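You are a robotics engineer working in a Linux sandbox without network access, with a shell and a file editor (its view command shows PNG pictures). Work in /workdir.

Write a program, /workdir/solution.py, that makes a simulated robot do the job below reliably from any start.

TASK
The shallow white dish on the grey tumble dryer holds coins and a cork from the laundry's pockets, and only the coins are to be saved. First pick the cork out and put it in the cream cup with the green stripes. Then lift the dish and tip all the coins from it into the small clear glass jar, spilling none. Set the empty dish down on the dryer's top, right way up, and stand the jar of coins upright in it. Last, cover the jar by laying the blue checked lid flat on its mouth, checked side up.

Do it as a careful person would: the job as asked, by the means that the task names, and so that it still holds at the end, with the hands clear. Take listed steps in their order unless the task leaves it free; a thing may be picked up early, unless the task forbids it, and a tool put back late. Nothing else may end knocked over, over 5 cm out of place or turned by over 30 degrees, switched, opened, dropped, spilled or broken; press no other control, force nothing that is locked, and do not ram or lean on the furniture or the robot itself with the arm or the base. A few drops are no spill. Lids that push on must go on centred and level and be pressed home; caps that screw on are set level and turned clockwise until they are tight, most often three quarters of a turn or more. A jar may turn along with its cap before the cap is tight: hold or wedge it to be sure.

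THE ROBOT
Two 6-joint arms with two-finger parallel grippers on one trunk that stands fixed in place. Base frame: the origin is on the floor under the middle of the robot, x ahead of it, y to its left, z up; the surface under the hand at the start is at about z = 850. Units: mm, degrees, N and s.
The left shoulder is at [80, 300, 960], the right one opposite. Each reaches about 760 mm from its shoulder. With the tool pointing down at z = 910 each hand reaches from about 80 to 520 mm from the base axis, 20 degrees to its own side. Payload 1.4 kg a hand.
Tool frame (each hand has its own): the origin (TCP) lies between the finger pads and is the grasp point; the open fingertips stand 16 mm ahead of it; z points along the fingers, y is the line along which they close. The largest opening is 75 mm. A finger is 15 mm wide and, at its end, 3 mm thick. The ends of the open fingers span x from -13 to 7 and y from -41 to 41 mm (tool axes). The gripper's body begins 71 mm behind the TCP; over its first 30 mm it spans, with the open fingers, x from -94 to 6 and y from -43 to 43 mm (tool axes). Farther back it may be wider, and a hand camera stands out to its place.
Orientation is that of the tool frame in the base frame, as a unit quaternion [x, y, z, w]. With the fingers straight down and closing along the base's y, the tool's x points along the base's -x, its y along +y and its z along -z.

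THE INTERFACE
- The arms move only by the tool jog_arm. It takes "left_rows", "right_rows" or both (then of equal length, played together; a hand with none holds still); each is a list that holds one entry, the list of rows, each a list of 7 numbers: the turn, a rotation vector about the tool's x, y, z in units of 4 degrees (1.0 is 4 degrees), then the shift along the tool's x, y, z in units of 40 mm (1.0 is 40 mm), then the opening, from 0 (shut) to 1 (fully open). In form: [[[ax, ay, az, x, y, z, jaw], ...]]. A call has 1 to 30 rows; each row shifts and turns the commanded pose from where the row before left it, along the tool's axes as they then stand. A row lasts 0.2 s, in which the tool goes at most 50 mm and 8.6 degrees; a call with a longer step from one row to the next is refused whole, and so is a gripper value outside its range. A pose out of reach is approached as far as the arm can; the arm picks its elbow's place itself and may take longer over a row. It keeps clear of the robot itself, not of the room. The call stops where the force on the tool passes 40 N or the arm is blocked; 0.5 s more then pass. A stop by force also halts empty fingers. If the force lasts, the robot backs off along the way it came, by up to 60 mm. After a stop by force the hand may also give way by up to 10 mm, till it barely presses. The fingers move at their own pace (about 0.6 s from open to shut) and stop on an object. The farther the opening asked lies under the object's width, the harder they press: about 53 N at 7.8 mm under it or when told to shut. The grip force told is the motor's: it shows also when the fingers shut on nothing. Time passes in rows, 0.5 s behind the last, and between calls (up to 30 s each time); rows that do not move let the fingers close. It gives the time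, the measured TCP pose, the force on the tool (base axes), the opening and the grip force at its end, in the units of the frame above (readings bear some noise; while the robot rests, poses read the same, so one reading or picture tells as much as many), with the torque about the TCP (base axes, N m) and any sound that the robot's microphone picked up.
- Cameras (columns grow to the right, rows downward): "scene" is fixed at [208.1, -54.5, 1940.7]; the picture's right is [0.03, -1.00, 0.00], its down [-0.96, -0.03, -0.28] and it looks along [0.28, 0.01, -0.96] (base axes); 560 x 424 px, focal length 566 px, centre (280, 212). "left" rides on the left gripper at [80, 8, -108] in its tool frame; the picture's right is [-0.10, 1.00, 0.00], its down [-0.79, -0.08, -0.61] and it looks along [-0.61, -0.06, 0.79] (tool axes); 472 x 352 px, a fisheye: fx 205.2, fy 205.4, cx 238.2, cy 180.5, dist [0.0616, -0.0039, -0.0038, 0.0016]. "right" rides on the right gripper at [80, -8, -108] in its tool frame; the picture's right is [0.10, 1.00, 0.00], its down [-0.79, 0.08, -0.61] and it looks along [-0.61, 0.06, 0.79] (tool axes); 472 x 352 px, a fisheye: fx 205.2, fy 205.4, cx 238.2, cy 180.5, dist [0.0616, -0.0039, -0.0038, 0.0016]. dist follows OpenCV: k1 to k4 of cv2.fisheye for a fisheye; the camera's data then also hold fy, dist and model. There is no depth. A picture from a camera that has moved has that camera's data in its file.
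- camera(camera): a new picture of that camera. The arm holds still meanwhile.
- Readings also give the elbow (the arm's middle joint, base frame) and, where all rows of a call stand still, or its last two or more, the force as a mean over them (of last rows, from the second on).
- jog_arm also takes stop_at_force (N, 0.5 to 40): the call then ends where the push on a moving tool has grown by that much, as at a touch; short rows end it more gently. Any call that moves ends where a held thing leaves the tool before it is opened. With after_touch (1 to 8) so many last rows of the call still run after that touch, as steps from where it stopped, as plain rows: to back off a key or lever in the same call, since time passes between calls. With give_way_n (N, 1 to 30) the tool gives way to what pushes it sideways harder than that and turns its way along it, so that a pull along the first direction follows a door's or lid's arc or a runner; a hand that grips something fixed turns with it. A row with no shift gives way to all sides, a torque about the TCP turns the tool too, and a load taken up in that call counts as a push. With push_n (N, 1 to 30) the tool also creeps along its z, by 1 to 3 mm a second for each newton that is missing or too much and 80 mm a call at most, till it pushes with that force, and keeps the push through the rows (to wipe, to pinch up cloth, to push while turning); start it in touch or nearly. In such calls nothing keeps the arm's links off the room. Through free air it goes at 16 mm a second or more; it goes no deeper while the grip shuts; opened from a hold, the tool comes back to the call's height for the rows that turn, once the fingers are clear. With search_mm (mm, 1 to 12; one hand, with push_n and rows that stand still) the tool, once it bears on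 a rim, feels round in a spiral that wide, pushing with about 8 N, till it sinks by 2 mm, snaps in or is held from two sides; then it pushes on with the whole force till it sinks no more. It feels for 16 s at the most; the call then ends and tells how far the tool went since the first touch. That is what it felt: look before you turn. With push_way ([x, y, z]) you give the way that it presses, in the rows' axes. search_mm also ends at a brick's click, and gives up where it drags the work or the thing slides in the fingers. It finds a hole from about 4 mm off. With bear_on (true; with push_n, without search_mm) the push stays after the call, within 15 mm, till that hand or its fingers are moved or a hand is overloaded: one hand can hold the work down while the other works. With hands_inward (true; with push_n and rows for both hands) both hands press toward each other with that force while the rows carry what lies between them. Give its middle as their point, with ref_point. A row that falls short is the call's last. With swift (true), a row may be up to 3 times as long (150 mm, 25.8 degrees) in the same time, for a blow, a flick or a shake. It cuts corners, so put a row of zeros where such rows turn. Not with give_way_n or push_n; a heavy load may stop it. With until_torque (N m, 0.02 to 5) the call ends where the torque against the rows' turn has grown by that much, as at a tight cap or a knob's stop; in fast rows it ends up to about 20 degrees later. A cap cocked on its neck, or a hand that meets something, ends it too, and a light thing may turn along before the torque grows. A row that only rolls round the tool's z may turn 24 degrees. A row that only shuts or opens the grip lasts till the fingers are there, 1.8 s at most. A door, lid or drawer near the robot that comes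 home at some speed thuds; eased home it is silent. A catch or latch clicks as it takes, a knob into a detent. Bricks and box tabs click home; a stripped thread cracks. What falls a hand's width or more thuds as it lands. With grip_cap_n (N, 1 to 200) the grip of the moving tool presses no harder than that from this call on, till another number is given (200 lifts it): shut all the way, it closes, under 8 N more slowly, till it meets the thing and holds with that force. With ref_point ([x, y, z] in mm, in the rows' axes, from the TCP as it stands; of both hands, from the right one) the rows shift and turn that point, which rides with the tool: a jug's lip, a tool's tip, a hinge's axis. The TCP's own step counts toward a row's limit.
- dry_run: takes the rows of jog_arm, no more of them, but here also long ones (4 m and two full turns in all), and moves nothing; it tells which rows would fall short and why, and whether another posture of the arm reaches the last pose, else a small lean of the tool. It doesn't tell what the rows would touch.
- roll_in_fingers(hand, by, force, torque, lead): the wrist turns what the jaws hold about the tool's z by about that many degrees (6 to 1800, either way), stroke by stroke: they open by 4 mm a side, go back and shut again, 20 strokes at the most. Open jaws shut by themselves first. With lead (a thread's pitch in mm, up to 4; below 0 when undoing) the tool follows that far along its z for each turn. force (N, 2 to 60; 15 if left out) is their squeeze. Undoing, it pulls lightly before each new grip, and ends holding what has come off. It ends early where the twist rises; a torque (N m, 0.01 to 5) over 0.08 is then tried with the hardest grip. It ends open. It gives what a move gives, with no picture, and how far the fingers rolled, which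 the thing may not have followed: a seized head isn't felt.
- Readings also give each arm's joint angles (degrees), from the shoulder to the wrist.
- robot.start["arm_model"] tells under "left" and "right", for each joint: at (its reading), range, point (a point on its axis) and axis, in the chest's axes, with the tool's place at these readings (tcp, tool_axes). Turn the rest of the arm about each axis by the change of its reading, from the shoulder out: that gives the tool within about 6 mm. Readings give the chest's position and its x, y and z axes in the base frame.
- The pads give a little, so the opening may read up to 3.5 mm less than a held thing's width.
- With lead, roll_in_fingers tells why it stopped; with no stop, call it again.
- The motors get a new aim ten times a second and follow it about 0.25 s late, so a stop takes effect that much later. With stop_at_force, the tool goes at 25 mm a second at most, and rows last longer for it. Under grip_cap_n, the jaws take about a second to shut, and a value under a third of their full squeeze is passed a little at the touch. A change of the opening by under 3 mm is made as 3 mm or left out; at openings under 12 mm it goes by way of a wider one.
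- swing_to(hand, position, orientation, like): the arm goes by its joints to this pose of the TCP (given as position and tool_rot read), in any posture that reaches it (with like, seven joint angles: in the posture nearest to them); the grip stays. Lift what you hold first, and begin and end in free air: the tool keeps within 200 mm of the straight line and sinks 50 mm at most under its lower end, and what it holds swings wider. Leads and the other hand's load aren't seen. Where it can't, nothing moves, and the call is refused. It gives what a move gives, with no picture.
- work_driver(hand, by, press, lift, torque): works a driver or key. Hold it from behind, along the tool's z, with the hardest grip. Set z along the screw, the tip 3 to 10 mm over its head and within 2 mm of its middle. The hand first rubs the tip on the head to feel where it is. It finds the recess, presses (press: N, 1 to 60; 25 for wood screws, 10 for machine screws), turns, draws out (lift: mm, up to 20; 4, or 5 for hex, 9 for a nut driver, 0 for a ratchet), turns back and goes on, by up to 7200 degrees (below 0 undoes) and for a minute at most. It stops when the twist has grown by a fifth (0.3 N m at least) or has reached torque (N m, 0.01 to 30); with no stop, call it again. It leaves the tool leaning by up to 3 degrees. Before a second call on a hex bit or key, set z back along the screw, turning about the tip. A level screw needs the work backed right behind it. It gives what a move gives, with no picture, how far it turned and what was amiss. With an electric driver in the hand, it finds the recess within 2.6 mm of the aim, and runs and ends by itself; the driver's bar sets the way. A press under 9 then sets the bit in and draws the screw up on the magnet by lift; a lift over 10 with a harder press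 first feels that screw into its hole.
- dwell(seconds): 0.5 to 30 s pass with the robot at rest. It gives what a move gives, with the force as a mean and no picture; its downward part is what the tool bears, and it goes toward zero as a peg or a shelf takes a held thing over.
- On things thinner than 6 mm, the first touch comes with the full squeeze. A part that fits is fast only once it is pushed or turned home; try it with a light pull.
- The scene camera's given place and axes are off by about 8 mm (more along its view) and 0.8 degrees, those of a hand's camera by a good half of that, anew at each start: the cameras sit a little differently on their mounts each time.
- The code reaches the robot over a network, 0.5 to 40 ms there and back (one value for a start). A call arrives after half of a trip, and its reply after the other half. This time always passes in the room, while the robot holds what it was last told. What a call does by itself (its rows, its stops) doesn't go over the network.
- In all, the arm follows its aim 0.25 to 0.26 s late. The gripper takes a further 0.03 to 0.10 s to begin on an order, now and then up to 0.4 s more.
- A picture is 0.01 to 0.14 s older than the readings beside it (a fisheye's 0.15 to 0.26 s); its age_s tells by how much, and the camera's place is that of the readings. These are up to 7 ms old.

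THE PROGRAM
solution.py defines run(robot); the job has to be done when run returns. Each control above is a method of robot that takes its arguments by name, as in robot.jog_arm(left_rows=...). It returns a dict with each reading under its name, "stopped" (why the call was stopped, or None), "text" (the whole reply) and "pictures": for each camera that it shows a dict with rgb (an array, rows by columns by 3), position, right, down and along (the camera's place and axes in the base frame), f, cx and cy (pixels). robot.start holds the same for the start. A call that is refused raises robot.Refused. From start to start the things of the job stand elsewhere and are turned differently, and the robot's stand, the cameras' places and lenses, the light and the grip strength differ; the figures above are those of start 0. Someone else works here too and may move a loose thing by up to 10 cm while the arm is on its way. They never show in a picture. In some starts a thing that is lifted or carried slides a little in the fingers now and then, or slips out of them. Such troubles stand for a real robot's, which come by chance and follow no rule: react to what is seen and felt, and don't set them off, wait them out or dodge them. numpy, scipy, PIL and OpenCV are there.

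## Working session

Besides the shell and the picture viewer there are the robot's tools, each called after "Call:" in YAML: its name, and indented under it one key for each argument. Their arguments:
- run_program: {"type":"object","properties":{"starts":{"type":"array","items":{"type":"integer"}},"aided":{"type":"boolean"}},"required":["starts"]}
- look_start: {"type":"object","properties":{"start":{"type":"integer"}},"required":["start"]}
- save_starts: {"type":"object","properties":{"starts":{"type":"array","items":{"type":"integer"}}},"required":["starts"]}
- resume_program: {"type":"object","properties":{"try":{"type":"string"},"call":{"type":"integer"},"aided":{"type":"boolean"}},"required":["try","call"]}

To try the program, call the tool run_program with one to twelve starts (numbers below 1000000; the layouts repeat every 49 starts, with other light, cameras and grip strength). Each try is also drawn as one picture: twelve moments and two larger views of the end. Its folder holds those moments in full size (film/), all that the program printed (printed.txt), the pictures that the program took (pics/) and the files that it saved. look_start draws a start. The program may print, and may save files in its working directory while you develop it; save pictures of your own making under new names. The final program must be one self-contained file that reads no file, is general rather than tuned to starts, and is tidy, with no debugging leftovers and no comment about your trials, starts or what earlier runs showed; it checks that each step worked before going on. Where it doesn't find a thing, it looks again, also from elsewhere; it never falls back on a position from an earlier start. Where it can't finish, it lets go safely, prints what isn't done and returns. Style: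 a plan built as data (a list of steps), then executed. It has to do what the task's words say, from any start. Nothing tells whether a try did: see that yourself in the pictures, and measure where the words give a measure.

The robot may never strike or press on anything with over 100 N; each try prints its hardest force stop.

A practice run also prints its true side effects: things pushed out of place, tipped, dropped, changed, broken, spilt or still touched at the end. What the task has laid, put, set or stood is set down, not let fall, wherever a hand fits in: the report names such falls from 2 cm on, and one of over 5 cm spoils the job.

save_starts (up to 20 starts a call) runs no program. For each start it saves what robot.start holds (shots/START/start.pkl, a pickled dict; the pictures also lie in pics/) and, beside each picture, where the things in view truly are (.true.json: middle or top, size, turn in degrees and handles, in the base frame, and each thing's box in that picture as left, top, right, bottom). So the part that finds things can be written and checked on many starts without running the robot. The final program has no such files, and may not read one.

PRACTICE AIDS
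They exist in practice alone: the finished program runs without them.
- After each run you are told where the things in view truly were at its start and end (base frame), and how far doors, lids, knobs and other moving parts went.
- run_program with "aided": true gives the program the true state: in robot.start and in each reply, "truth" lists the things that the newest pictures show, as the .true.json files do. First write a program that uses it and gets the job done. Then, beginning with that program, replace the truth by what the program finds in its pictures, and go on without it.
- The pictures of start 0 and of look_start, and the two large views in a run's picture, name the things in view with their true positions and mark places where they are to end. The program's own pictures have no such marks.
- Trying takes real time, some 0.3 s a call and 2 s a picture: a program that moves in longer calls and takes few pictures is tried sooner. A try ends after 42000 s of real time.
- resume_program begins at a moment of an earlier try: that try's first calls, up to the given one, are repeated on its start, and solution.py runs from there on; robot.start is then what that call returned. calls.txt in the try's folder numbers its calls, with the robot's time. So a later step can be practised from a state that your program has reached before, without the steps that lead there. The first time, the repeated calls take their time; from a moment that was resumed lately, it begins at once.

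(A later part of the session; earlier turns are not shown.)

```bash
cd /workdir && cat dev/p5_search.py dev/p6_arm.py
```

```text
# ---------------------------------------------------------------- finding things anew

def corky(rgb):
    """Whether colours are the brown of cork rather than the yellow of brass."""
    red, green, blue = np.moveaxis(rgb, -1, 0)
    return (red > 0.35) & (blue < 0.62 * red) & (blue > 0.27 * red) & (
        np.abs((green - blue) / (red - blue + 1e-6) - 0.53) < 0.11)


def looks_right(world, view, name):
    """The share of a thing's expected patch that has its colour."""
    points = np.vstack([circle(share * RADIUS[name], HEIGHT[name], 16) for share in (0.3, 0.55, 0.8)])
    if name == 'jar':
        points = np.vstack([circle(radius, 34, 24) for radius in (38, 46)])
    pixels = world.pixels(view, name, points)
    rgb = sample(view.rgb, pixels)[sample(view.clear, pixels) > 0.5]
    if not len(rgb):
        return 0.0
    red, _, blue = rgb.T
    pale = rgb.min(1) / (rgb.max(1) + 1e-6)
    return float(np.mean({'dish': (pale > 0.72) & (red > 0.9),
                          'cup': (pale > 0.55) & (red > 1.06 * blue),
                          'lid': blue > 1.08 * red,
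                          'cork': corky(rgb),
                          'jar': (pale > 0.8) & (red > 0.5)}[name]))


def seats(name):
    """The ways in which a thing may rest, the usual one first, as poses over the base's origin."""
    heights = {'cork': (FLOOR, 0), 'jar': (0, FLOOR), 'lid': (0, FLOOR + RESTS['lid', 'jar'])}.get(name, (0,))
    yield from (pose(at=(TOP + height) * UP) for height in heights)
    if name == 'cork':
        for height, yaw in itertools.product(heights[::-1], range(0, 180, 20)):
            yield pose(aim(yaw, 0), (TOP + height + RADIUS[name]) * UP)


def candidates(world, view, name, seat, region):
    """Likely poses, best first, for a thing seated like this anywhere in a region of the top."""
    trial, found = world.copy(), []
    offsets = np.c_[np.mgrid[-39:40:3, -39:40:3].reshape(2, -1).T, np.zeros(27 * 27)]
    for x, y in itertools.product(*(np.arange(low + 39, high + 39, 78) for low, high in zip(*region))):
        trial.put(name, pose(seat[:3, :3], (x, y, seat[2, 3])), standing(1))
        if not sample(view.clear, trial.pixels(view, name, circle(40, 10, 6))).any():
            continue
        edges, _, normals, _ = trial.expected(view, name, unhidden=False)
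        edges, normals = pick(edges, slice(None, None, 2)), normals[::2]
        placed = apply(trial[name], edges.points)[:, None] + offsets
        pixels = view.project(apply(inverse(trial[view.frame]), placed))
        score = np.mean(np.tanh(trial.strength(view, edges, pixels, normals) / 1.5) * sample(view.clear, pixels), 0)
        found.append((score.max(), shifted(trial[name], offsets[score.argmax()])))
    return [frame for score, frame in sorted(found, key=lambda item: -item[0]) if score > 0.25]


def can_rest(world, name, frame):
    """Whether what is known to be beneath this pose would bear the thing at that height."""
    middle, ground = apply(frame, HEIGHT[name] / 2 * UP), TOP
    for other in PROFILE:
        if other == name or other not in world or world.parent[other]:
            continue
        distance = np.linalg.norm((world.at(other) - middle)[:2])
        if (name, other) in RESTS and distance < RADIUS[other]:
            ground = world.at(other)[2] + RESTS[name, other]
        elif (other, name) not in RESTS and abs(world.at(other)[2] - frame[2, 3]) < 15:
            if distance < 0.7 * (RADIUS[other] + RADIUS[name]):
                return False
    return abs(frame[2, 3] - RADIUS[name] * (lean(frame) > 45) - ground) < 5


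def search(world, view, name, frames):
    """Try a thing at these poses and keep the one the picture bears out best; tells whether one did."""
    best, winner, tried = 0.0, None, 0
    for frame in frames:
        trial = world.copy()
        trial.put(name, frame, resting(frame, 3 if view.bend is None else 10))
        trial.fade('scene', 0.0, spread(0.1, 3))
        if tried >= 6 or not can_rest(world, name, frame) or looks_right(trial, view, name) < 0.4:
            continue
        tried += 1
        trial, seen = trial.fitted([(view, name)], search=False)
        if seen:
            support, share = trial.support(seen[0]), trial.expected(view, name)[3]
            merit = support * (looks_right(trial, view, name) * share) ** 0.3
            if support > 0.6 and share > 0.45 and merit > best:
                best, winner = merit, trial
    if winner:
        world.put(name, winner[name], resting(winner[name], 40))
        world.adopt(world.fitted([(view, name)], search=False)[0])
    return best


def find_coins(world, view):
    """The middles of the coins in the dish's frame; None if too little of its floor shows."""
    grid = np.dstack([*np.mgrid[-38:39, -38:39], np.full((77, 77), FLOOR + 2)])
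    radius = np.linalg.norm(grid[..., :2], axis=2)
    sight = apply(inverse(world['dish']), world.at(view.frame)) - grid
    at_rim = grid + sight * (HEIGHT['dish'] - FLOOR - 2) / np.maximum(sight[..., 2:], 1)
    pixels = world.pixels(view, 'dish', grid)
    shown = (sample(view.clear, pixels) > 0.99) & (np.linalg.norm(at_rim[..., :2], axis=2) < RADIUS['dish'] - 4)
    shown = ndimage.binary_erosion(shown, iterations=3, border_value=1) & (radius < 37)
    if shown.sum() < 0.5 * (radius < 37).sum():
        return None
    colour = cv2.GaussianBlur(np.log(sample(view.rgb, pixels) + 0.05), (0, 0), 0.6)
    detail = ndimage.morphological_gradient(colour, (4, 4, 1)).max(2)
    metal = shown & ((detail > max(0.1, 3.5 * np.percentile(detail[shown], 35)))
                     | (colour[..., 0] - colour[..., 2] > 0.35))
    disc, coins = np.float32(radius[26:-26, 26:-26] <= COIN_RADIUS), []
    area = np.maximum(cv2.filter2D(np.float32(shown), -1, disc), 0.7 * disc.sum())
    while True:
        cover = cv2.filter2D(np.float32(metal), -1, disc) / area * (radius < 26)
        if cover.max() < 0.45:
            return coins
        patches = ndimage.label(cover > cover.max() - 0.02)[0]
        coins.append(grid[patches == patches.flat[cover.argmax()]].mean(0))
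        metal &= np.linalg.norm(grid - coins[-1], axis=2) > COIN_RADIUS + 2
        metal &= np.linalg.norm(grid - grid.reshape(-1, 3)[cover.argmax()], axis=2) > COIN_RADIUS


def warm_share(world, view, name, radius, height):
    """The share of a level disc in a vessel that shows the colour of cork, brass or copper."""
    pixels = world.pixels(view, name, np.vstack([circle(each, height, 2 * each) for each in range(2, radius, 3)]))
    red, _, blue = sample(view.rgb, pixels).T
    return float(np.mean((red > 0.3) & (blue < 0.55 * red) & (sample(view.clear, pixels) > 0.5)))


def find_top(world, view):
    """Corners of the plain grey surface that the known things stand on."""
    cell, origin = 4.0, np.array([200.0, -800.0])
    grid = np.moveaxis(np.mgrid[:200, :400], 0, -1) * cell + origin
    pixels = view.project(apply(inverse(world[view.frame]), np.dstack([grid, np.full(grid.shape[:2], TOP)])))
    rgb = cv2.GaussianBlur(sample(view.rgb, pixels), (0, 0), 0.8)
    light = np.log(rgb.mean(2) + 0.05)
    plain = (ndimage.morphological_gradient(light, 3) < 0.08) & (rgb.min(2) > 0.75 * rgb.max(2))
    plain = ndimage.binary_opening(plain & (sample(view.clear, pixels) > 0.5), iterations=2)
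    labels = ndimage.label(plain)[0]
    near = np.any([np.linalg.norm(grid - world.at(name)[:2], axis=2) < RADIUS[name] + 50
                   for name in PROFILE if name in world], axis=0)
    if not (near & plain).any():
        return np.array([grid[near].min(0), grid[near].max(0)])
    top = labels == np.bincount(labels[near & plain]).argmax()
    front, back = np.flatnonzero(top.sum(1) > 0.25 * top.sum(1).max())[[0, -1]]
    widths = top[front:front + int(0.6 * TOP_DEPTH / cell)].sum(0)
    right, left = np.flatnonzero(widths > 0.3 * widths.max())[[0, -1]]
    return np.array([(front, right), (min(back, front + TOP_DEPTH / cell), left)]) * cell + origin


# ---------------------------------------------------------------- arms

# Degrees by which friction keeps each moving joint behind its aim.
FRICTION_LAG = np.array([0.15, 0.6, 0.36, 0.2, 0.25, 0.2])
HELD_WIDTH = {'cork': (13, 27), 'dish': (4, 16), 'jar': (42, 58), 'lid': (52, 69)}


class Setback(Exception):
    """Something did not go as meant; the step has to look again and start over."""


class Arm:
    """Kinematics of one arm: a swivel, three parallel hinges, a sideways wrist and a roll."""

    def __init__(self, model, chest):
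        points = np.array(model['point']) + chest
        reading, axes = np.delete(model['at'], 2), np.array(model['tool_axes'])
        self.limits = np.delete(model['range'], 2, axis=0)
        self.base, self.shoulder_z = points[0] * (1, 1, 0), points[1, 2]
        self.shoulder_out = np.linalg.norm((points[1] - points[0])[:2])
        upper, fore = points[3] - points[1], points[4] - points[3]
        wrist = points[6] + axes[2] * ((points[5] - points[6]) @ axes[2])
        self.upper, self.fore, self.neck = map(np.linalg.norm, (upper, fore, wrist - points[4]))
        self.wrist = axes @ (wrist - model['tcp'] - chest)
        self.straight = reading[2] - np.degrees(np.arccos(unit(upper) @ unit(fore)))

    def bearing(self, point):
        return heading(point - self.base)

    def joints(self, tool):
        """Joint angles for a tool pose with the elbow up; stretched toward it if it is too far away."""
        x, y, z = apply(tool, self.wrist) - self.base
        swivel = math.atan2(y, x)
        cos, sin = math.cos(swivel), math.sin(swivel)
        ahead, aside = tool[0, :3] * cos + tool[1, :3] * sin, tool[1, :3] * cos - tool[0, :3] * sin
        pitch = math.atan2(-tool[2, 2], ahead[2])
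        out = math.hypot(x, y) - self.shoulder_out - self.neck * math.cos(pitch)
        up = z - self.shoulder_z + self.neck * math.sin(pitch)
        cosine = (out ** 2 + up ** 2 - self.upper ** 2 - self.fore ** 2) / (2 * self.upper * self.fore)
        bend = math.acos(max(-1.0, min(1.0, cosine)))
        rise = math.atan2(up, out) + math.atan2(self.fore * math.sin(bend), self.upper + self.fore * math.cos(bend))
        angles = (swivel, -rise, bend, pitch + rise - bend, math.asin(aside[2]), math.atan2(aside[0], aside[1]))
        return np.degrees(angles) + (0, 90, self.straight, -self.straight, 90, 0)

    def skeleton(self, joints):
        """The places of the shoulder, elbow, nod joint and wrist, and the tool's axes."""
        swivel, sink, bend, nod, aside, roll = joints - (0, 90, self.straight, -self.straight, 90, 0)
        plane, places = turn([0, 0, swivel]), [np.array([self.shoulder_out, 0, self.shoulder_z])]
        for length, pitch in zip((self.upper, self.fore, self.neck), np.cumsum((sink, bend, nod))):
            places.append(places[-1] + length * turn([0, pitch, 0])[:, 0])
        axes = plane @ turn([0, 90 + sink + bend + nod, 0]) @ turn([-aside, 0, 0]) @ turn([0, 0, roll])
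        return apply(pose(plane, self.base), places), axes

    def tool(self, joints):
        places, axes = self.skeleton(joints)
        return pose(axes, places[-1] - axes @ self.wrist)

    def blocks(self, tool):
        """Convex blocks that enclose the links and the camera's stalk."""
        cube = np.array(list(itertools.product((-1, 1), repeat=3)))
        places = [*self.skeleton(self.joints(tool))[0], apply(tool, (-44, 0, -120))]
        links = [(a, b, 36) for a, b in zip(places, places[1:])]
        links.append((*apply(tool, [(0, 0, -116), (88, 0, -116)]), 14))
        return [np.vstack([a + size * cube, b + size * cube]) for a, b, size in links]

    def ease(self, tool):
        """Degrees left to the nearest joint end or to a straight elbow."""
        joints = self.joints(tool)
        return min((joints - self.limits[:, 0]).min(), (self.limits[:, 1] - joints).min(),
                   (joints[2] - self.straight) / 3)


class Hand:
    """One gripper. Its methods take true poses and allow for how the readings and the motors are off."""

    def __init__(self, name, robot, world):
        self.name, self.robot, self.world = name, robot, world
        self.arm = Arm(robot.start['arm_model'][name], robot.start['chest position'])
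        self.read = self.told = self.last_seen = self.reading(robot.start)
        self.jaw, self.load, self.ways = OPEN, None, np.zeros(6)
        world.put(name, self.read, HAND_SPREAD)

    def reading(self, reply):
        return pose(Rotation.from_quat(reply[self.name + '_tool_rot']).as_matrix(), reply[self.name + '_position'])

    @property
    def tool(self):
        return self.world[self.name]

    @property
    def width(self):
        return self.world.opening[self.name]

    def grips(self, name):
        return HELD_WIDTH[name][0] < self.width < HELD_WIDTH[name][1]

    def as_read(self, tool):
        """What the readings will be when the hand is truly at this pose."""
        return pose(tool[:3, :3] @ self.tool[:3, :3].T @ self.read[:3, :3],
                    tool[:3, 3] + self.read[:3, 3] - self.tool[:3, 3])

    def as_true(self, read):
        return pose(read[:3, :3] @ self.read[:3, :3].T @ self.tool[:3, :3],
                    read[:3, 3] + self.tool[:3, 3] - self.read[:3, 3])

    def ease(self, tool):
        return self.arm.ease(self.as_read(tool))

    def sweep(self, first, last, pace):
        """Poses from one to another as the joints go evenly."""
        ends = [self.arm.joints(self.as_read(end)) for end in (first, last)]
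        for count in itertools.count(len(between(first, last, pace, pace / 5))):
            path = [self.as_true(self.arm.tool(joints)) for joints in np.linspace(*ends, count + 1)]
            if all(np.all(np.array(gap(a, b)) < (1.3 * pace, pace / 4)) for a, b in zip(path, path[1:])):
                return path[1:]

    def play(self, aims, **options):
        """Send the motors through these aims, one row each."""
        for first in range(0, len(aims), 30):
            rows, before = [], self.told
            for target in aims[first:first + 30]:
                step = inverse(self.told) @ target
                rows.append([*map(float, turn_vector(step[:3, :3]) / 4), *map(float, step[:3, 3] / 40),
                             float(self.jaw / OPEN)])
                self.told = pose(Rotation.from_matrix(target[:3, :3]).as_matrix(), target[:3, 3])
            try:
                reply = self.robot.jog_arm(**{self.name + '_rows': [rows]}, **options)
            except self.robot.Refused as refusal:
                self.told = before
                raise Setback(str(refusal)) from refusal
            read = self.reading(reply)
            true = self.as_true(read)
            self.world.local[self.name] = pose(Rotation.from_matrix(true[:3, :3]).as_matrix(), true[:3, 3])
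            self.read, self.world.opening[self.name] = read, reply[self.name + '_grip_width']
            if self.load and not self.jaw and not self.grips(self.load):
                self.told = read
                raise Setback(f'the {self.load} slipped out of the fingers')
            if reply['stopped'] or 'out of reach' in reply['text'] or gap(read, self.told)[0] > 30:
                self.told = read
                raise Setback(reply['stopped'] or f'the {self.name} arm fell short')

    def leading(self, joints):
        """The aim that brings the joints here against friction, given the ways they last went."""
        return self.arm.tool(joints + FRICTION_LAG * self.ways)

    def follow(self, path, sag=1.0):
        """Go through true poses; sag is how much of the arm's present sag is expected at the end."""
        joints, aims = self.arm.joints(self.read), [self.told]
        shift = self.told[:3, 3] - self.leading(joints)[:3, 3]
        spin = turn_vector(self.told[:3, :3] @ self.leading(joints)[:3, :3].T)
        for tool, share in zip(path, np.linspace(1, sag, len(path) + 1)[1:]):
            before, joints = joints, self.arm.joints(self.as_read(tool))
            self.ways = np.clip(self.ways + (joints - before) / 0.25, -1, 1)
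            lead = self.leading(joints)
            aims += between(aims[-1], pose(turn(spin * share) @ lead[:3, :3], lead[:3, 3] + shift * share), 48, 8.4)
        self.play(aims[1:])

    def move(self, goal, pace=8.0, sag=1.0):
        self.follow(between(self.tool, goal, pace, pace / 3), sag)

    def error(self, goal):
        """How far the hand is from a pose, in mm; height, which the joints hold worst, counts less."""
        miss = goal[:3, 3] - self.tool[:3, 3]
        return max(np.linalg.norm(miss[:2]), abs(miss[2]) / 1.7, gap(self.tool, goal)[1])

    def settle(self, goal, within=1.5, rounds=3):
        """Move to a near pose and work off what the soft joints leave over."""
        for gain in (1.0, 0.8, 0.6, 0.6)[:rounds]:
            if self.error(goal) > within:
                spin = turn_vector(goal[:3, :3] @ self.tool[:3, :3].T)
                shift = goal[:3, 3] - self.tool[:3, 3]
                self.move(pose(turn(gain * spin) @ self.tool[:3, :3], self.tool[:3, 3] + gain * shift), 6)

    def open(self, width):
        self.jaw = min(width, OPEN)
        self.play([self.told] * 4)

    def shut(self, force):
        self.jaw = 0.0
        self.play([self.told] * 7, grip_cap_n=force)
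```

```bash
cd /workdir && cat dev/p7_plan.py
```

```text
# ---------------------------------------------------------------- choosing poses

WALL_SLOPE = 43.0           # of the dish
SPARE = 4.0                 # degrees kept from a joint's end in planning
FULL_TILT = 106.0            # coins topple off the dish's floor only past the vertical
PITCHES = (75, 68, 61, 55, 50, 45, 41, 38, 35)
OPENING = {'cork': 48.0, 'dish': 25.0, 'jar': OPEN, 'lid': OPEN}
GRIP_FORCE = {'cork': 25, 'dish': 200, 'jar': 30, 'lid': 20}

# A hand and the pose its tool takes, counted from the foot of the thing.
Grip = namedtuple('Grip', 'hand tool')
# The lip's bearing in the dish's frame and the heading in which the coins run out.
Pour = namedtuple('Pour', 'lip heading')


@lru_cache(maxsize=None)
def hand_points(opening):
    """Points all over the gripper, the wrist and the camera, in the tool frame."""
    pairs = [pair for block in gripper_blocks(opening) if len(block) == 8
             for pair in ((block[i], block[i | bit]) for i in range(8) for bit in (1, 2, 4) if not i & bit)]
    pairs.append((np.array([0, 0, -116]), np.array([88, 0, -116])))
    lines = [np.linspace(a, b, 2 + int(np.linalg.norm(b - a) / 10)) for a, b in pairs]
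    wrist = [circle(36, z, 12) + (-44, 0, 0) for z in (-120, -150, -180, -205)]
    camera = [(88 + x, y, -116 + z) for x, z in ((13, 0), (-13, 0), (0, 13), (0, -13)) for y in (-18, 0, 18)]
    return np.unique(np.vstack([*lines, *wrist, camera]).round(1), axis=0)


@lru_cache(maxsize=None)
def thing_points(name):
    heights = np.linspace(0, HEIGHT[name], 5)
    return np.vstack([circle(np.interp(z, *PROFILE[name].T[::-1]), z, 20) for z in heights])


def clearance(points, things, handle=True):
    """Least distance from points to some things; the cup's handle may point any way."""
    least = np.inf
    for name, frame in things.items():
        local = apply(inverse(frame), points)
        z = local[:, 2]
        beside = np.hypot(local[:, 0], local[:, 1]) - np.interp(z, *PROFILE[name].T[::-1])
        above = z - HEIGHT[name] - (2.5 if name == 'cup' else 1.0)
        if name == 'dish' or (name == 'cup' and not handle):
            distance = np.hypot(0.85 * (beside + 2), np.maximum(above + 2, 0)) - 2
            distance = np.where(beside < 0, np.minimum(distance, z - FLOOR + 3), distance)
        else:
            beside = beside - (25 if name == 'cup' else 0)
            distance = np.where((beside > 0) & (above > 0), np.hypot(beside, above), np.maximum(beside, above))
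        least = min(least, distance.min())
    return least


def without(things, *names):
    return {name: frame for name, frame in things.items() if name not in names}


def headroom(tool, opening):
    """Height over the top of all of the hand but its fingertips."""
    points = hand_points(opening)
    return apply(tool, points[points[:, 2] < -20])[:, 2].min() - TOP


def lifted(hand, tool, by):
    """A pose so much higher: straight above, or where the arm cannot, swung up from the shoulder."""
    straight, joints = shifted(tool, by * UP), hand.arm.joints(hand.as_read(tool))
    if hand.ease(straight) > min(3, hand.ease(tool)):
        return straight
    joints[1] -= np.degrees(by / (np.linalg.norm((tool[:3, 3] - hand.arm.base)[:2]) - hand.arm.shoulder_out))
    return hand.as_true(hand.arm.tool(joints))


def awkwardness(hand, tool, opening, things):
    """A cost that grows as a pose comes near the arm's limits, the top or other things."""
    ease = hand.ease(tool)
    if ease < SPARE:
        return np.inf
    room = min(clearance(apply(tool, hand_points(opening)), things), 2 * headroom(tool, opening))
    return np.inf if room < 3 else max(0, 9 - ease) * 2 + max(0, 16 - room) * 1.5


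def grips(hand, name, frame):
    """Ways for a hand to take a thing from above, each with a cost."""
    bearing = hand.arm.bearing(frame[:3, 3])
    if name == 'cork' and lean(frame) > 45:
        for pitch, way in itertools.product((90, 80, 70, 60, 50, 42), (1, -1)):
            axes = aim(heading(way * frame[:3, 2]), pitch)
            point = frame[:3, 2] * (HEIGHT[name] / 2 - 6 * way)
            yield abs(pitch - 65) / 10, Grip(hand, pose(axes, point - axes @ (2, 0, 9)))
        return
    for pitch, swerve in itertools.product(PITCHES, (0, -20, 20, -40, 40, -65, 65)):
        axes, cost = aim(bearing + swerve, pitch), abs(pitch - 66) / 5 + abs(swerve) / 8
        if name == 'cork':
            yield cost, Grip(hand, pose(axes, 29 * UP - axes @ (-1, 0, 7)))
        elif name == 'jar':
            yield cost, Grip(hand, pose(axes, 44 * UP - axes @ (-3, 0, 1)))
        else:
            for short in (0, 4, 8):
                corner = 1.5 * UP - (short + max(0, pitch - 45) / 8) * level(bearing + swerve)
                yield cost + 1.5 * short, Grip(hand, pose(axes, corner - axes @ (7, 0, 16)))


def workable_grips(hands, name, things):
    """The grips that are in reach and clear of the other things, cheapest first."""
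    found = [(cost + awkwardness(hand, shifted(grip.tool, things[name][:3, 3]), OPENING[name],
                                 without(things, name)), grip)
             for hand in hands for cost, grip in grips(hand, name, things[name])]
    return sorted((item for item in found if item[0] < np.inf), key=lambda item: item[0])


def cheapest(options):
    """The (cost, choice) with the least cost; the choice is None if nothing is possible."""
    cost, choice = min(options, key=lambda item: item[0], default=(np.inf, None))
    return cost, choice if cost < np.inf else None


def upright(held, yaw, foot):
    """The tool pose, heading this way, that has a held thing stand upright with its foot here."""
    ahead = held[2, :3] if abs(held[2, 2]) < 0.85 else held[2, :3] - held[0, :3]
    return pose(turn([0, 0, yaw - heading(ahead)]), foot) @ inverse(held)


def set_down_heading(hand, name, held, foot, things):
    """The cost and heading of the best way to stand a held thing with its foot here."""
    bearing = hand.arm.bearing(foot)
    return cheapest((abs(swerve) / 8 + awkwardness(hand, upright(held, bearing + swerve, foot), OPENING[name],
                                                   things), bearing + swerve)
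                    for swerve in (0, -20, 20, -40, 40))


def transfer(hands, name, things, foot, onto=()):
    """The cost and grip of the best way to bring a thing upright to this foot."""
    best = np.inf, None
    for cost, grip in workable_grips(hands, name, things):
        if cost < best[0]:
            held = inverse(grip.tool) @ pose(things[name][:3, :3])
            cost += set_down_heading(grip.hand, name, held, foot, without(things, name, *onto))[0]
            best = cheapest([best, (cost, grip)])
    return best


def into_cup(hand, held, things):
    """The cost and tool pose, counted from the cup's foot, that bring a held cork lowest into the cup."""
    cup, others = {'cup': things['cup']}, without(things, 'cup', 'cork')
    foot = things['cup'][:3, 3]
    bearing, cork = hand.arm.bearing(foot), apply(held, thing_points('cork'))
    best = np.inf, None
    for swerve, roll, pitch in itertools.product((0, -30, 30), (0, -35, 35), (*PITCHES, 31, 27, 23, 20, 17, 14)):
        axes = aim(bearing + swerve, pitch, roll)
        hanging = cork @ axes.T
        for short in (0, 8, 14, 20, 25):
            lowest = foot - short * level(bearing) - (*hanging.mean(0)[:2], hanging[:, 2].min() - FLOOR - 1)
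            cost = abs(swerve) / 8 + abs(roll) / 10 + short / 3 + lean(pose(axes) @ held) / 10
            for rise in range(0, 34, 3):
                tool = pose(axes, lowest + rise * UP)
                if cost + 1.5 * rise > best[0] or hand.ease(tool) < SPARE:
                    break
                if (clearance(apply(tool, cork), cup, False) > 3 and headroom(tool, 36) > 5
                        and clearance(apply(tool, hand_points(36)), cup, False) > 3.5):
                    best = cheapest([best, (cost + 1.5 * rise + awkwardness(hand, tool, 36, others) / 2,
                                            shifted(tool, -foot))])
                    break
    return best


def lip_point(bearing):
    """The inner edge of the dish's rim, in the dish's frame."""
    return 52.7 * level(bearing) + 24 * UP


def rim_grips(hand, things):
    """Ways to pinch the dish's sloping wall, each with a cost."""
    foot = things['dish'][:3, 3]
    for swerve, roll in itertools.product((0, -20, 20, -40, 40), (90, -90)):
        yaw = hand.arm.bearing(foot) + swerve
        axes = aim(yaw, WALL_SLOPE, roll)
        tool = pose(axes, lip_point(yaw + 180) - axes @ (-2, 0, -2))
        cost = abs(swerve) / 10 + awkwardness(hand, shifted(tool, foot), OPENING['dish'], without(things, 'dish'))
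        if cost < np.inf:
            yield cost, Grip(hand, tool)


def pouring(pour, tilt, jar):
    """The dish's pose at this tilt, with its lip just over the near half of the jar's mouth."""
    rise = np.interp(tilt, (0, 43, 65, 90), (34, 14, 9, 8))
    place = jar + (HEIGHT['jar'] + rise) * UP - 11 * level(pour.heading)
    axes = turn([0, 0, pour.heading]) @ turn([0, tilt, 0]) @ turn([0, 0, -pour.lip])
    return pose(axes, place - axes @ lip_point(pour.lip))


def best_pour(hand, held, things, coins):
    """The cost and choice of the best way to tip a held dish over the jar, toward the coins if it can."""
    jar, others = things['jar'][:3, 3], without(things, 'jar', 'dish')
    ahead, into_tool = heading(held[2, :3]), inverse(held)
    camera_side = np.sign(np.cross(held[2, :3], held[0, :3])[2])
    best = np.inf, None
    for aside, swerve in itertools.product((60, 75, 45, 90, 30), sorted(range(-90, 91, 15), key=abs)):
        lip = camera_side * aside
        pour = Pour(ahead + lip, hand.arm.bearing(jar) + swerve + lip)
        slide = np.linalg.norm(coins - 24 * level(pour.lip))
        cost, worst = abs(aside - 60) / 6 + abs(swerve) / 15 + slide / 2, 0.0
        for tilt in (FULL_TILT, 0, 70, 45, 20):
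            dish = pouring(pour, tilt, jar)
            worst = max(worst, awkwardness(hand, dish @ into_tool, 6, others))
            if cost + worst >= best[0] or clearance(apply(dish, thing_points('dish')), others) < 6:
                break
        else:
            best = cost + worst, pour
    return best


def free_spots(top, things, radius):
    """Places on the top with room for a thing of this radius, each with a cost for being cramped."""
    inset = radius + 30
    for x, y in itertools.product(*(np.arange(low + inset, high - inset, 25.0) for low, high in zip(*top))):
        spot = np.array([x, y, TOP])
        room = clearance(spot[None] + 22 * UP, things) - radius
        inside = any(np.linalg.norm((frame[:3, 3] - spot)[:2]) < RADIUS[name] for name, frame in things.items())
        if room > 30 and not inside:
            yield max(0, 70 - room) / 4, spot


def plan_cork(hands, things):
    """The cost and grip of the best way to bring the cork straight into the cup."""
    best = np.inf, None
    for hand in hands:
        for cost, grip in workable_grips([hand], 'cork', things)[:8]:
            if cost < best[0]:
                held = inverse(grip.tool) @ pose(things['cork'][:3, :3])
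                best = cheapest([best, (cost + into_cup(hand, held, things)[0], grip)])
    return best


def plan_pour(hands, things, coins):
    """The cost and grip of the best way to lift the dish and tip it over the jar."""
    return cheapest((cost + best_pour(hand, inverse(grip.tool), things, coins)[0], grip)
                    for hand in hands for cost, grip in rim_grips(hand, things))


def plan_halt(hands, top, name, things, onward):
    """The cost, grip and spot for first standing a thing where a hand can better take it on."""
    spots = sorted(free_spots(top, without(things, name), RADIUS[name]),
                   key=lambda item: item[0] + np.linalg.norm(item[1][:2] - (450, 0)) / 15)
    best = np.inf, None
    for tried, (cost, spot) in enumerate(spots[:60:3]):
        if best[1] and tried > 3:
            break
        effort, grip = transfer(hands, name, things, spot)
        if cost + effort < best[0]:
            best = cheapest([best, (cost + effort + onward({**things, name: pose(at=spot)})[0], (grip, spot))])
    return best
```

```bash
cd /workdir && cat dev/p8_job.py
```

```text
# ---------------------------------------------------------------- looking and moving about

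def camera_pose(picture):
    axes = np.array([picture['right'], picture['down'], picture['along']]).T
    return pose(Rotation.from_matrix(axes).as_matrix(), picture['position'])


def camera_mount(hand):
    """Where a hand's camera is meant to sit in its tool frame."""
    side = 1 if hand == 'left' else -1
    return camera_pose({'right': (-0.0975 * side, 0.9952, 0), 'down': (-0.7873, -0.077 * side, -0.6117),
                        'along': (-0.6087, -0.0597 * side, 0.7911), 'position': (80, 8 * side, -108.4)})


class Robot:
    """Both hands and all cameras: looks, finds things, and picks them up and puts them down."""

    def __init__(self, robot):
        self.robot, self.world = robot, World()
        self.hands = [Hand(name, robot, self.world) for name in HANDS]
        self.top = None
        self.wanted = ['cup', 'dish', 'lid', 'jar', 'cork']
        self.missing, self.alarms = set(self.wanted), Counter()
        self.world.put('scene', camera_pose(robot.start['pictures']['scene']), spread(0.6, (6, 6, 12)))
        for hand in self.hands:
            self.world.put(hand.name + ' eye', camera_mount(hand.name), spread(0.35, (3, 3.5, 5)), hand.name)

    @property
    def things(self):
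        """The poses of all known things that no hand holds."""
        return {name: self.world[name] for name in PROFILE if name in self.world and not self.world.parent[name]}

    def holder(self, name):
        return next((hand for hand in self.hands if hand.load == name), None)

    def view(self, camera):
        """A fresh picture in which the robot's own parts are marked."""
        time.sleep(0.3)
        view = View(camera if camera == 'scene' else camera + ' eye',
                    self.robot.camera(camera=camera)['pictures'][camera])
        into = inverse(self.world[view.frame])
        for hand in self.hands:
            blocks = [apply(into @ hand.tool, block) for block in gripper_blocks(hand.width)]
            if hand.name != camera:
                blocks += [apply(into, block) for block in hand.arm.blocks(hand.read)]
            for block in blocks:
                if hand.name == camera or block[:, 2].min() > 10:
                    view.blank(block)
        return view

    def grow_doubts(self):
        """Allow for all that may have changed since the last look."""
        for hand in self.hands:
            distance, angle = gap(hand.last_seen, hand.read)
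            hand.last_seen = hand.read
            if distance + angle > 0.3:
                self.world.loosen(hand.name, spread(min(1.5, 0.3 + distance / 250 + angle / 70),
                                                    min(4.0, 0.8 + distance / 50 + angle / 30)))
                if hand.load:
                    self.world.loosen(hand.load, sliding(self.world.local[hand.load]))
        for name, frame in self.things.items():
            touched = any(clearance(self.bulk(hand, hand.tool), {name: frame}, False) < 8 for hand in self.hands)
            self.world.loosen(name, standing(3 if touched else 0.4) if lean(frame) < 5 else resting(frame, 3))

    def look(self, *cameras):
        """Correct the world by new pictures; returns the views and the things seen in them."""
        world = self.world
        self.grow_doubts()
        views = [self.view(camera) for camera in cameras]
        fit, seen = world.matched(views)
        for hand, view in itertools.product(self.hands, views):
            if hand.load and view.frame == hand.name + ' eye' and fit.borne_out(seen, hand.load, view) < 0.6:
                slid = world.copy()
                slid.loosen(hand.load, 9 * sliding(world.local[hand.load]))
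                slid, seen_slid = slid.matched(views)
                if slid.borne_out(seen_slid, hand.load, view) > 0.7:
                    fit, seen = slid, seen_slid
        world.adopt(fit)
        return views, seen

    def watch(self, hand, *names, scene=False):
        """Look, and stop if one of these things is gone, unless that has twice proved a false alarm."""
        views, seen = self.look(hand.name, *['scene'] * scene)
        for name in names:
            if not self.world.borne_out(seen, name) and self.alarms[name] < 2:
                self.alarms[name] += 1
                self.missing.add(name)
                raise Setback(f'the {name} is not where it was')
        return views

    def find(self, view, name):
        """Search a whole picture for a thing; tells whether it was found."""
        if self.top is None and name == 'jar' and self.things:
            self.top = find_top(self.world, view)
        region = np.array([(250, -600), (950, 600)]) if self.top is None else self.top + [(-30, -100), (150, 100)]
        best = np.inf, None
        for seat in seats(name):
            trial = self.world.copy()
            trial.forget(name)
            merit = search(trial, view, name, candidates(trial, view, name, seat, region))
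            if merit and 1 - merit < best[0] - 0.05:
                best = 1 - merit, trial
            if best[0] < 0.25:
                break
        if best[1]:
            if name in self.world and gap(self.world[name], best[1][name])[0] > 8:
                self.alarms[name] = 0
            self.world.adopt(best[1])
        return bool(best[1])

    def take_stock(self, camera):
        """Check on all things in one picture, and search it for those that are not where they were."""
        (view,), seen = self.look(camera)
        for name in self.wanted:
            if self.holder(name) or self.world.borne_out(seen, name):
                self.missing.discard(name)
            elif name in self.missing or (camera == 'scene' and self.world.expected(view, name)[3] > 0.6):
                self.missing.add(name)
                if self.find(view, name):
                    self.missing.discard(name)
        return view

    def viewpoints(self):
        """Cameras to look through in turn; the arms move between them to open up new views."""
        yield 'scene'
        yield from (hand.name for hand in self.hands if not self.parked(hand))
        self.clear_hands()
        yield 'scene'
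        for (inward, out), hand in itertools.product(((35, 330), (5, 380), (30, 480)), self.hands):
            self.travel(hand, self.aloft(hand, inward, out))
            yield hand.name
            self.park(hand)

    def survey(self, *needed):
        for camera in self.viewpoints():
            self.take_stock(camera)
            lost = [name for name in needed if name in self.missing]
            if not lost:
                return
        raise Setback(f'the {lost[0]} was not found')

    def bulk(self, hand, tool):
        """Points all over a hand and its load at this pose."""
        points = hand_points(round(hand.width, -1))
        if hand.load:
            points = np.vstack([points, apply(self.world.local[hand.load], thing_points(hand.load))])
        return apply(tool, points)

    def room(self, hand, tool):
        """How far a hand and its load would be from the top and all other things."""
        points = self.bulk(hand, tool)
        return min(clearance(points, self.things), points[:, 2].min() - TOP)

    def clear_of_things(self, hand, tool):
        """The lowest pose above this one from which the hand can travel."""
        poses = [lifted(hand, tool, by) for by in range(0, 130, 10)]
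        return next((each for each in poses if self.room(hand, each) >= 20), poses[-1])

    def confirm_free(self, hand, tool, *besides):
        """Stop if, by what is known now, a pose is out of reach or another thing is in its way."""
        if hand.ease(tool) < 1 or clearance(self.bulk(hand, tool), without(self.things, *besides), False) < 0:
            raise Setback(f'the place chosen for the {hand.name} hand does not do any more')

    def travel(self, hand, goal):
        """Go up, across and down to a pose, no higher than it takes to keep clear."""
        ends = [self.clear_of_things(hand, end) for end in (hand.tool, goal)]
        for height in min(end[2, 3] for end in ends) + np.arange(0, 260, 20):
            first, last = (lifted(hand, end, max(0, height - end[2, 3])) for end in ends)
            across = hand.sweep(first, last, 18 if hand.load else 30)
            if min(self.room(hand, tool) for tool in across) > 16:
                path = between(hand.tool, first, 12, 4) + across + between(last, goal, 12, 4)
                return hand.follow(path, sag=hand.load in ('dish', 'jar'))
        raise Setback(f'there is no free way for the {hand.name} hand')

    @staticmethod
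    def aloft(hand, inward, out):
        """A pose high over the top, with the arm swung so far inward and stretched so far out."""
        yaw = -inward * np.sign(hand.arm.base[1])
        return hand.as_true(pose(aim(yaw, 65), hand.arm.base + out * level(yaw) + (TOP + 150) * UP))

    def parked(self, hand):
        return gap(hand.tool, self.aloft(hand, -40, 330))[0] < 30

    def park(self, hand):
        if not self.parked(hand):
            self.travel(hand, self.aloft(hand, -40, 330))

    def clear_hands(self):
        for hand in self.hands:
            if hand.load:
                self.set_aside(hand)
            self.park(hand)

    def home_in(self, hand, goal, *names, within=1.5, scene=False):
        """Look and correct until the hand is at goal(), which follows what is seen."""
        for _ in range(3):
            hand.settle(goal(), within)
            self.watch(hand, *names, scene=scene)
            if hand.error(goal()) < 2 * within:
                return hand.settle(goal(), within, 2)
        if hand.error(goal()) > 3 * within:
            raise Setback(f'the {hand.name} hand does not get to its place')

    def pick_up(self, name, grip):
        hand, world = grip.hand, self.world

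        def goal(up=0, back=0):
            return lifted(hand, shifted(grip.tool, world.at(name) - back * grip.tool[:3, 2]), up)

        self.park(next(other for other in self.hands if other is not hand))
        far, near = {'dish': ((30, 35), (0, 28)), 'jar': ((70, 0), (45, 0))}.get(name, ((60, 0), (22, 0)))
        hand.jaw = max(38, OPENING[name])
        self.travel(hand, goal(*far))
        self.watch(hand, name)
        self.take_stock('scene')
        self.confirm_free(hand, goal(), name)
        self.home_in(hand, lambda: goal(*near), name, within=2.0)
        if name == 'dish':
            hand.move(goal(0, 11), 5)
            hand.open(OPENING[name])
        self.home_in(hand, goal, *[name] * (name != 'jar'))
        hand.shut(GRIP_FORCE[name])
        if not hand.grips(name):
            self.missing.add(name)
            raise Setback(f'the fingers missed the {name}')
        world.put(name, inverse(hand.tool) @ world[name], spread(5, 3) if name == 'dish' else spread(2, 1.5), hand.name)
        hand.load = name
        hand.move(lifted(hand, hand.tool, 35 if name == 'dish' else 25), 5)
        self.look(hand.name)
        return hand

    def put_down(self, hand, goal, *targets, hover=25):
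        """Carry the load to goal(), which follows what is seen, let go and draw back."""
        name, world = hand.load, self.world
        self.travel(hand, self.clear_of_things(hand, lifted(hand, goal(), hover + 10)))
        self.watch(hand, *targets[:1], scene=True)
        self.take_stock('scene')
        self.confirm_free(hand, goal(), *targets)
        self.home_in(hand, lambda: lifted(hand, goal(), hover), *targets[:1], within=2.0)
        hand.move(lifted(hand, goal(), 7), 4)
        self.look(hand.name)
        for _ in range(3):
            if hand.tool[2, 3] > goal()[2, 3] + 2:
                hand.move(lifted(hand, goal(), -1), 3)
        foot = (*world.at(name)[:2], (goal() @ world.local[name])[2, 3])
        hand.open(hand.width + (12 if name in ('dish', 'cork') else OPEN))
        hand.load = None
        world.put(name, pose(at=foot), standing(3))
        if name == 'dish':
            hand.move(shifted(hand.tool, -30 * hand.tool[:3, 2]), 5, sag=0)
        hand.move(lifted(hand, hand.tool, 55), 8, sag=0)
        return self.look(hand.name)

    def stand(self, hand, foot, *targets):
        """Stand the load upright with its foot at foot(), which follows what is seen."""
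        name = hand.load
        yaw = set_down_heading(hand, name, self.world.local[name], foot(), without(self.things, *targets))[1]
        if yaw is None:
            self.set_aside(hand)
            raise Setback(f'the {name} has to be taken anew')
        self.put_down(hand, lambda: upright(self.world.local[name], yaw, foot()), *targets)

    def set_aside(self, hand, drawback=None):
        """Stand the load on a free spot of the top, near by unless drawback(spot) speaks against it."""
        name, things, best = hand.load, self.things, (np.inf, None)
        astray = [things[other][:3, 3] for other in self.missing if other in things]
        spots = [(cost + np.linalg.norm(spot - self.world.at(name)) / 40
                  + 50 * any(np.linalg.norm(spot - at) < 160 + RADIUS[name] for at in astray), spot)
                 for cost, spot in free_spots(self.top, things, RADIUS[name])]
        for cost, spot in sorted(spots, key=lambda item: item[0]):
            if cost < best[0]:
                effort, yaw = set_down_heading(hand, name, self.world.local[name], spot, things)
                if cost + effort < best[0]:
                    best = cheapest([best, (cost + effort + (drawback(spot) if drawback else 0), (spot, yaw))])
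        if best[1] is None:
            raise Setback(f'there is no free spot for the {name}')
        spot, yaw = best[1]
        self.put_down(hand, lambda: upright(self.world.local[name], yaw, spot))

    def recover(self):
        """After a setback: feel what the hands still hold, and bring them out into free air."""
        for hand in self.hands:
            if self.parked(hand):
                continue
            load, hand.load = hand.load, None
            hand.play([hand.told] * 5)
            if load and hand.grips(load):
                hand.load = load
            elif load:
                self.world.forget(load)
                self.missing.add(load)
            if not hand.load:
                hand.open(hand.width + 12)
                if self.room(hand, hand.tool) < 15:
                    hand.move(shifted(hand.tool, -28 * hand.tool[:3, 2]), 5, sag=0)
            hand.move(self.clear_of_things(hand, hand.tool if hand.load else lifted(hand, hand.tool, 50)), 6)
```

```bash
cd /workdir && cat dev/p9_steps.py dev/z_log.py
```

```text
# ---------------------------------------------------------------- the steps and their checks

def get_ready(bot):
    """Raise the hands, learn from the fingers how their cameras sit, and find all things."""
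    for hand in bot.hands:
        if not bot.parked(hand):
            hand.move(lifted(hand, hand.tool, max(0, TOP + 120 - hand.tool[2, 3])), 25)
            hand.move(bot.aloft(hand, 0, 330), 20)
            bot.world.adopt(bot.world.fitted([(bot.view(hand.name), hand.name)])[0])
            bot.park(hand)
    bot.survey(*bot.wanted)


def all_found(bot):
    return not bot.missing


def take(bot, name, plan, movable):
    """Pick a thing up by the grip that plan(things) gives; if none is good, first shift the movable thing."""
    if bot.holder(name):
        return bot.holder(name)
    cost, grip = plan(bot.things)
    if cost > 2 * HALT_COST:
        detour, halt = plan_halt(bot.hands, bot.top, movable, bot.things, plan)
        if detour + HALT_COST < cost:
            bot.stand(bot.pick_up(movable, halt[0]), lambda: halt[1])
            bot.survey(movable, name)
            grip = plan(bot.things)[1]
    if grip is None:
        raise Setback(f'no hand can bring the {name} to its place')
    return bot.pick_up(name, grip)


def move_cork(bot):
    world = bot.world
    bot.survey('cork', 'cup')
    hand = take(bot, 'cork', partial(plan_cork, bot.hands), 'cork')

    def lowest():
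        tool = into_cup(hand, world.local['cork'], bot.things)[1]
        if tool is None:
            bot.set_aside(hand)
            raise Setback('the cork has to be taken anew')
        return lambda: shifted(tool, world.at('cup'))

    bot.travel(hand, bot.clear_of_things(hand, lowest()()))
    bot.watch(hand, 'cup')
    bot.put_down(hand, lowest(), 'cup', hover=30)


def cork_in_cup(bot):
    """The cork shows in the cup or, since the cup's wall may hide it, is nowhere else."""
    bot.world.forget('cork')
    bot.wanted.remove('cork')
    bot.clear_hands()
    view = bot.take_stock('scene')
    if bot.find(view, 'cork') and np.linalg.norm(bot.world.at('cork') - bot.world.at('cup')) > RADIUS['cup']:
        bot.wanted.append('cork')
        return False
    bot.world.forget('cork')
    return True


def coins_in(bot, views):
    return [coin for view in views for coin in find_coins(bot.world, view) or []]


def heap(coins):
    """The middle of the coins on the dish's floor."""
    return np.mean(coins, axis=0) * (1, 1, 0) if coins else np.zeros(3)


def tip_coins(bot):
    world = bot.world
    bot.survey('dish', 'jar')
    coins = world['dish'][:3, :3] @ heap(coins_in(bot, [bot.view('scene')]))
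    hand = take(bot, 'dish', lambda things: plan_pour(bot.hands, things, coins), 'jar')
    coins = heap(coins_in(bot, bot.look(hand.name, 'scene')[0]))
    pour = best_pour(hand, world.local['dish'], bot.things, coins)[1]
    if pour is None:
        bot.set_aside(hand)
        raise Setback('the dish has to be taken anew')
    lanes = [-COIN_RADIUS, COIN_RADIUS]

    def tipped(tilt, up=0.0, back=0.0):
        aside = np.clip(min(lanes) + max(lanes), -7, 7) * level(pour.heading + 90)
        mouth = world.at('jar') + up * UP - back * level(pour.heading) - aside
        return pouring(pour, tilt, mouth) @ inverse(world.local['dish'])

    def look_at_coins(*names):
        seen = coins_in(bot, bot.watch(hand, *names, scene=True))
        lanes.extend(coin @ level(pour.lip + 90) for coin in seen if coin @ level(pour.lip) > 5)
        return seen

    bot.travel(hand, tipped(0, 5, 45))
    bot.watch(hand, 'jar', scene=True)
    bot.take_stock('scene')
    for tilt in (20, 45, 70, FULL_TILT - 5):
        bot.confirm_free(hand, tipped(tilt), 'jar')
    try:
        hand.follow([tipped(tilt, 8, 38 - tilt) for tilt in np.linspace(0, 38, 30)])
        look_at_coins('jar')
        bot.home_in(hand, lambda: tipped(44), 'jar', within=2.0, scene=True)
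        for tilt in (52, 60, 68, 76, 83, 89, 93, 96, 99, 102, FULL_TILT, 110, 115, 120):
            if hand.ease(tipped(tilt)) < 0.5:
                break
            hand.move(tipped(tilt), 2)
            hand.settle(tipped(tilt), 2.5, 2)
            if not look_at_coins(*['jar'] * (tilt < 90)) and tilt >= FULL_TILT:
                break
    finally:
        reached = lean(world['dish'])
        hand.follow([tipped(tilt, min(15, reached - tilt), (reached - tilt) / 3)
                     for tilt in np.linspace(reached, 0, 24)])


def coins_in_jar(bot):
    """The dish shows empty, and the jar shows coins."""
    views = bot.look(bot.holder('dish').name, 'scene')[0]
    return not coins_in(bot, views)


def set_dish_down(bot):
    def drawback(spot):
        things = {**bot.things, 'dish': pose(at=spot)}
        return (min(100, transfer(bot.hands, 'jar', things, spot + FLOOR * UP)[0])
                + min(100, transfer(bot.hands, 'lid', without(things, 'jar'), spot + HEIGHT['jar'] * UP)[0]))

    bot.take_stock('scene')
    if bot.holder('dish'):
        bot.set_aside(bot.holder('dish'), drawback)


def dish_stands(bot):
    bot.survey('dish')
    return not bot.holder('dish')


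def stack(name, onto, bot):
    def foot():
        return bot.world.at(onto) + RESTS[name, onto] * UP

    bot.survey(name, onto)
    hand = take(bot, name, lambda things: transfer(bot.hands, name, things, foot(), [onto]), name)
    bot.stand(hand, foot, onto)


def stacked(name, onto, within, bot):
    """With the hands out of the way, one thing shows level and centred on the other."""
    bot.clear_hands()
    bot.survey(name)
    offset = bot.world.at(name) - bot.world.at(onto)
    return np.linalg.norm(offset[:2]) < within and abs(offset[2] - RESTS[name, onto]) < 5


# ---------------------------------------------------------------- the plan

Step = namedtuple('Step', 'words act check')
ATTEMPTS = 6
HALT_COST = 25.0

PLAN = [
    Step('find the dish, the cork, the cup, the jar and the lid', get_ready, all_found),
    Step('put the cork in the cup', move_cork, cork_in_cup),
    Step('tip the coins into the jar', tip_coins, coins_in_jar),
    Step('set the empty dish down', set_dish_down, dish_stands),
    Step('stand the jar in the dish', partial(stack, 'jar', 'dish'), partial(stacked, 'jar', 'dish', 12)),
    Step('lay the lid on the jar', partial(stack, 'lid', 'jar'), partial(stacked, 'lid', 'jar', 7)),
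]


def carry_out(bot, step):
    """Try a step until its check holds; tells whether it came to."""
    bot.alarms.clear()
    for attempt in range(ATTEMPTS):
        try:
            if attempt:
                bot.recover()
            step.act(bot)
            if step.check(bot):
                return True
            print(f'The check failed: {step.words}.')
        except Setback as setback:
            print(f'Setback: {setback}.')
    return False


def let_go(bot):
    for act in (bot.recover, bot.clear_hands):
        try:
            act()
        except Setback as setback:
            print(f'Setback while letting go: {setback}.')


def run(robot):
    bot = Robot(robot)
    for index, step in enumerate(PLAN):
        if not carry_out(bot, step):
            let_go(bot)
            print('Not done: ' + '; '.join(rest.words for rest in PLAN[index:]) + '.')
            return
    print('All steps are done.')


# ---- development logging
import pickle as _pk, sys as _sys, traceback as _tb
_LOG = []
_S = {'n': 0, 'truth': None, 't': 0, 'pics': []}
_NAMES = {'trinket dish': 'dish', 'yoghurt jar': 'jar', 'spare jam lid': 'lid', 'cork': 'cork', 'rinsed cider cup': 'cup'}
def _where():
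    return '>'.join(f.name for f in _tb.extract_stack() if f.filename == _where.__code__.co_filename and f.name[0] not in '_<' and f.name not in ('run', 'watch', 'play', 'follow', 'execute', 'call', 'carry_out'))
class _Proxy:
    def __init__(s, r): s._r = r; s.start = r.start; s.Refused = r.Refused
    def __getattr__(s, k):
        def call(**kw):
            _S['n'] += 1
            r = getattr(s._r, k)(**kw)
            _S['truth'] = r.get('truth')
            if k == 'camera': _S['pics'].append(r['pictures'][kw['camera']])
            else:
                _S['t'] = r.get('time_s'); h = 'left' if 'left_rows' in kw else 'right'
                extra = [l for l in r['text'].split('\n') if not l.startswith(('left_', 'right_', 'chest', 'time')) and 'joints allow' not in l]
                _LOG.append(dict(kind='jog', n=_S['n'], where=_where(), hand=h, rows=kw.get(h + '_rows'), reply={a: b for a, b in r.items() if a != 'text'}))
                if extra or r['stopped']: print(f"  !! #{_S['n']} {_where()}", r['stopped'], extra)
            return r
        return call
_look = Robot.look
def _look2(self, *cams, **kw):
    _S['pics'] = []
    before = self.world.copy(); last_seen = [h.last_seen for h in self.hands]
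    views, seen = _look(self, *cams, **kw)
    w = self.world
    _LOG.append(dict(kind='look', n=_S['n'], where=_where(), cams=cams, pics=list(_S['pics']), truth=_S['truth'], before=before.__dict__, after=w.copy().__dict__,
                     read=[h.read for h in self.hands], last_seen=last_seen, loads=[h.load for h in self.hands], top=self.top, ways=[h.ways for h in self.hands], seen=[(views.index(s.view), s.name, w.support(s)) for s in seen]))
    o = f"#{_S['n']} {_S['t']}s {_where()} " + ' '.join(f"{s.view.frame[0]}:{s.name}{w.support(s):.2f}" for s in seen)
    for h in self.hands:
        if h.name in cams: o += f" | dp {(h.tool[:3,3]-h.read[:3,3]).round(1)} dr {turn_vector(h.read[:3,:3].T@h.tool[:3,:3]).round(1)} w {h.width}"
    for t in _S['truth'] or []:
        n = _NAMES.get(t['name'])
        if n in w and n != 'cup': o += f" {n}{np.int32(np.round(apply(w[n], (0, 0, HEIGHT[n] / 2)) - t['centre']))}" + (f"t{lean(w[n]):.0f}/{t['tilt']}" if w.parent[n] else '')
    print(o)
    return views, seen
Robot.look = _look2
_init = Setback.__init__
def _init2(self, *a):
    _init(self, *a); print(f"  !! setback #{_S['n']} {_where()}:", a)
Setback.__init__ = _init2
_run = run
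def run(robot):
    robot = _Proxy(robot)
    try: _run(robot)
    except Exception: print('!! CRASH', _tb.format_exc()[-700:])
    finally:
        _pk.dump((dict(robot.start), _LOG), open('log.pkl', 'wb'))
_lines = []
_print = print
def print(*a):
    s = ' '.join(map(str, a))
    open('trace.txt', 'a').write(s + '\n')
    if not s.startswith('#'): _print(s[:400] if 'CRASH' not in s else s)
```

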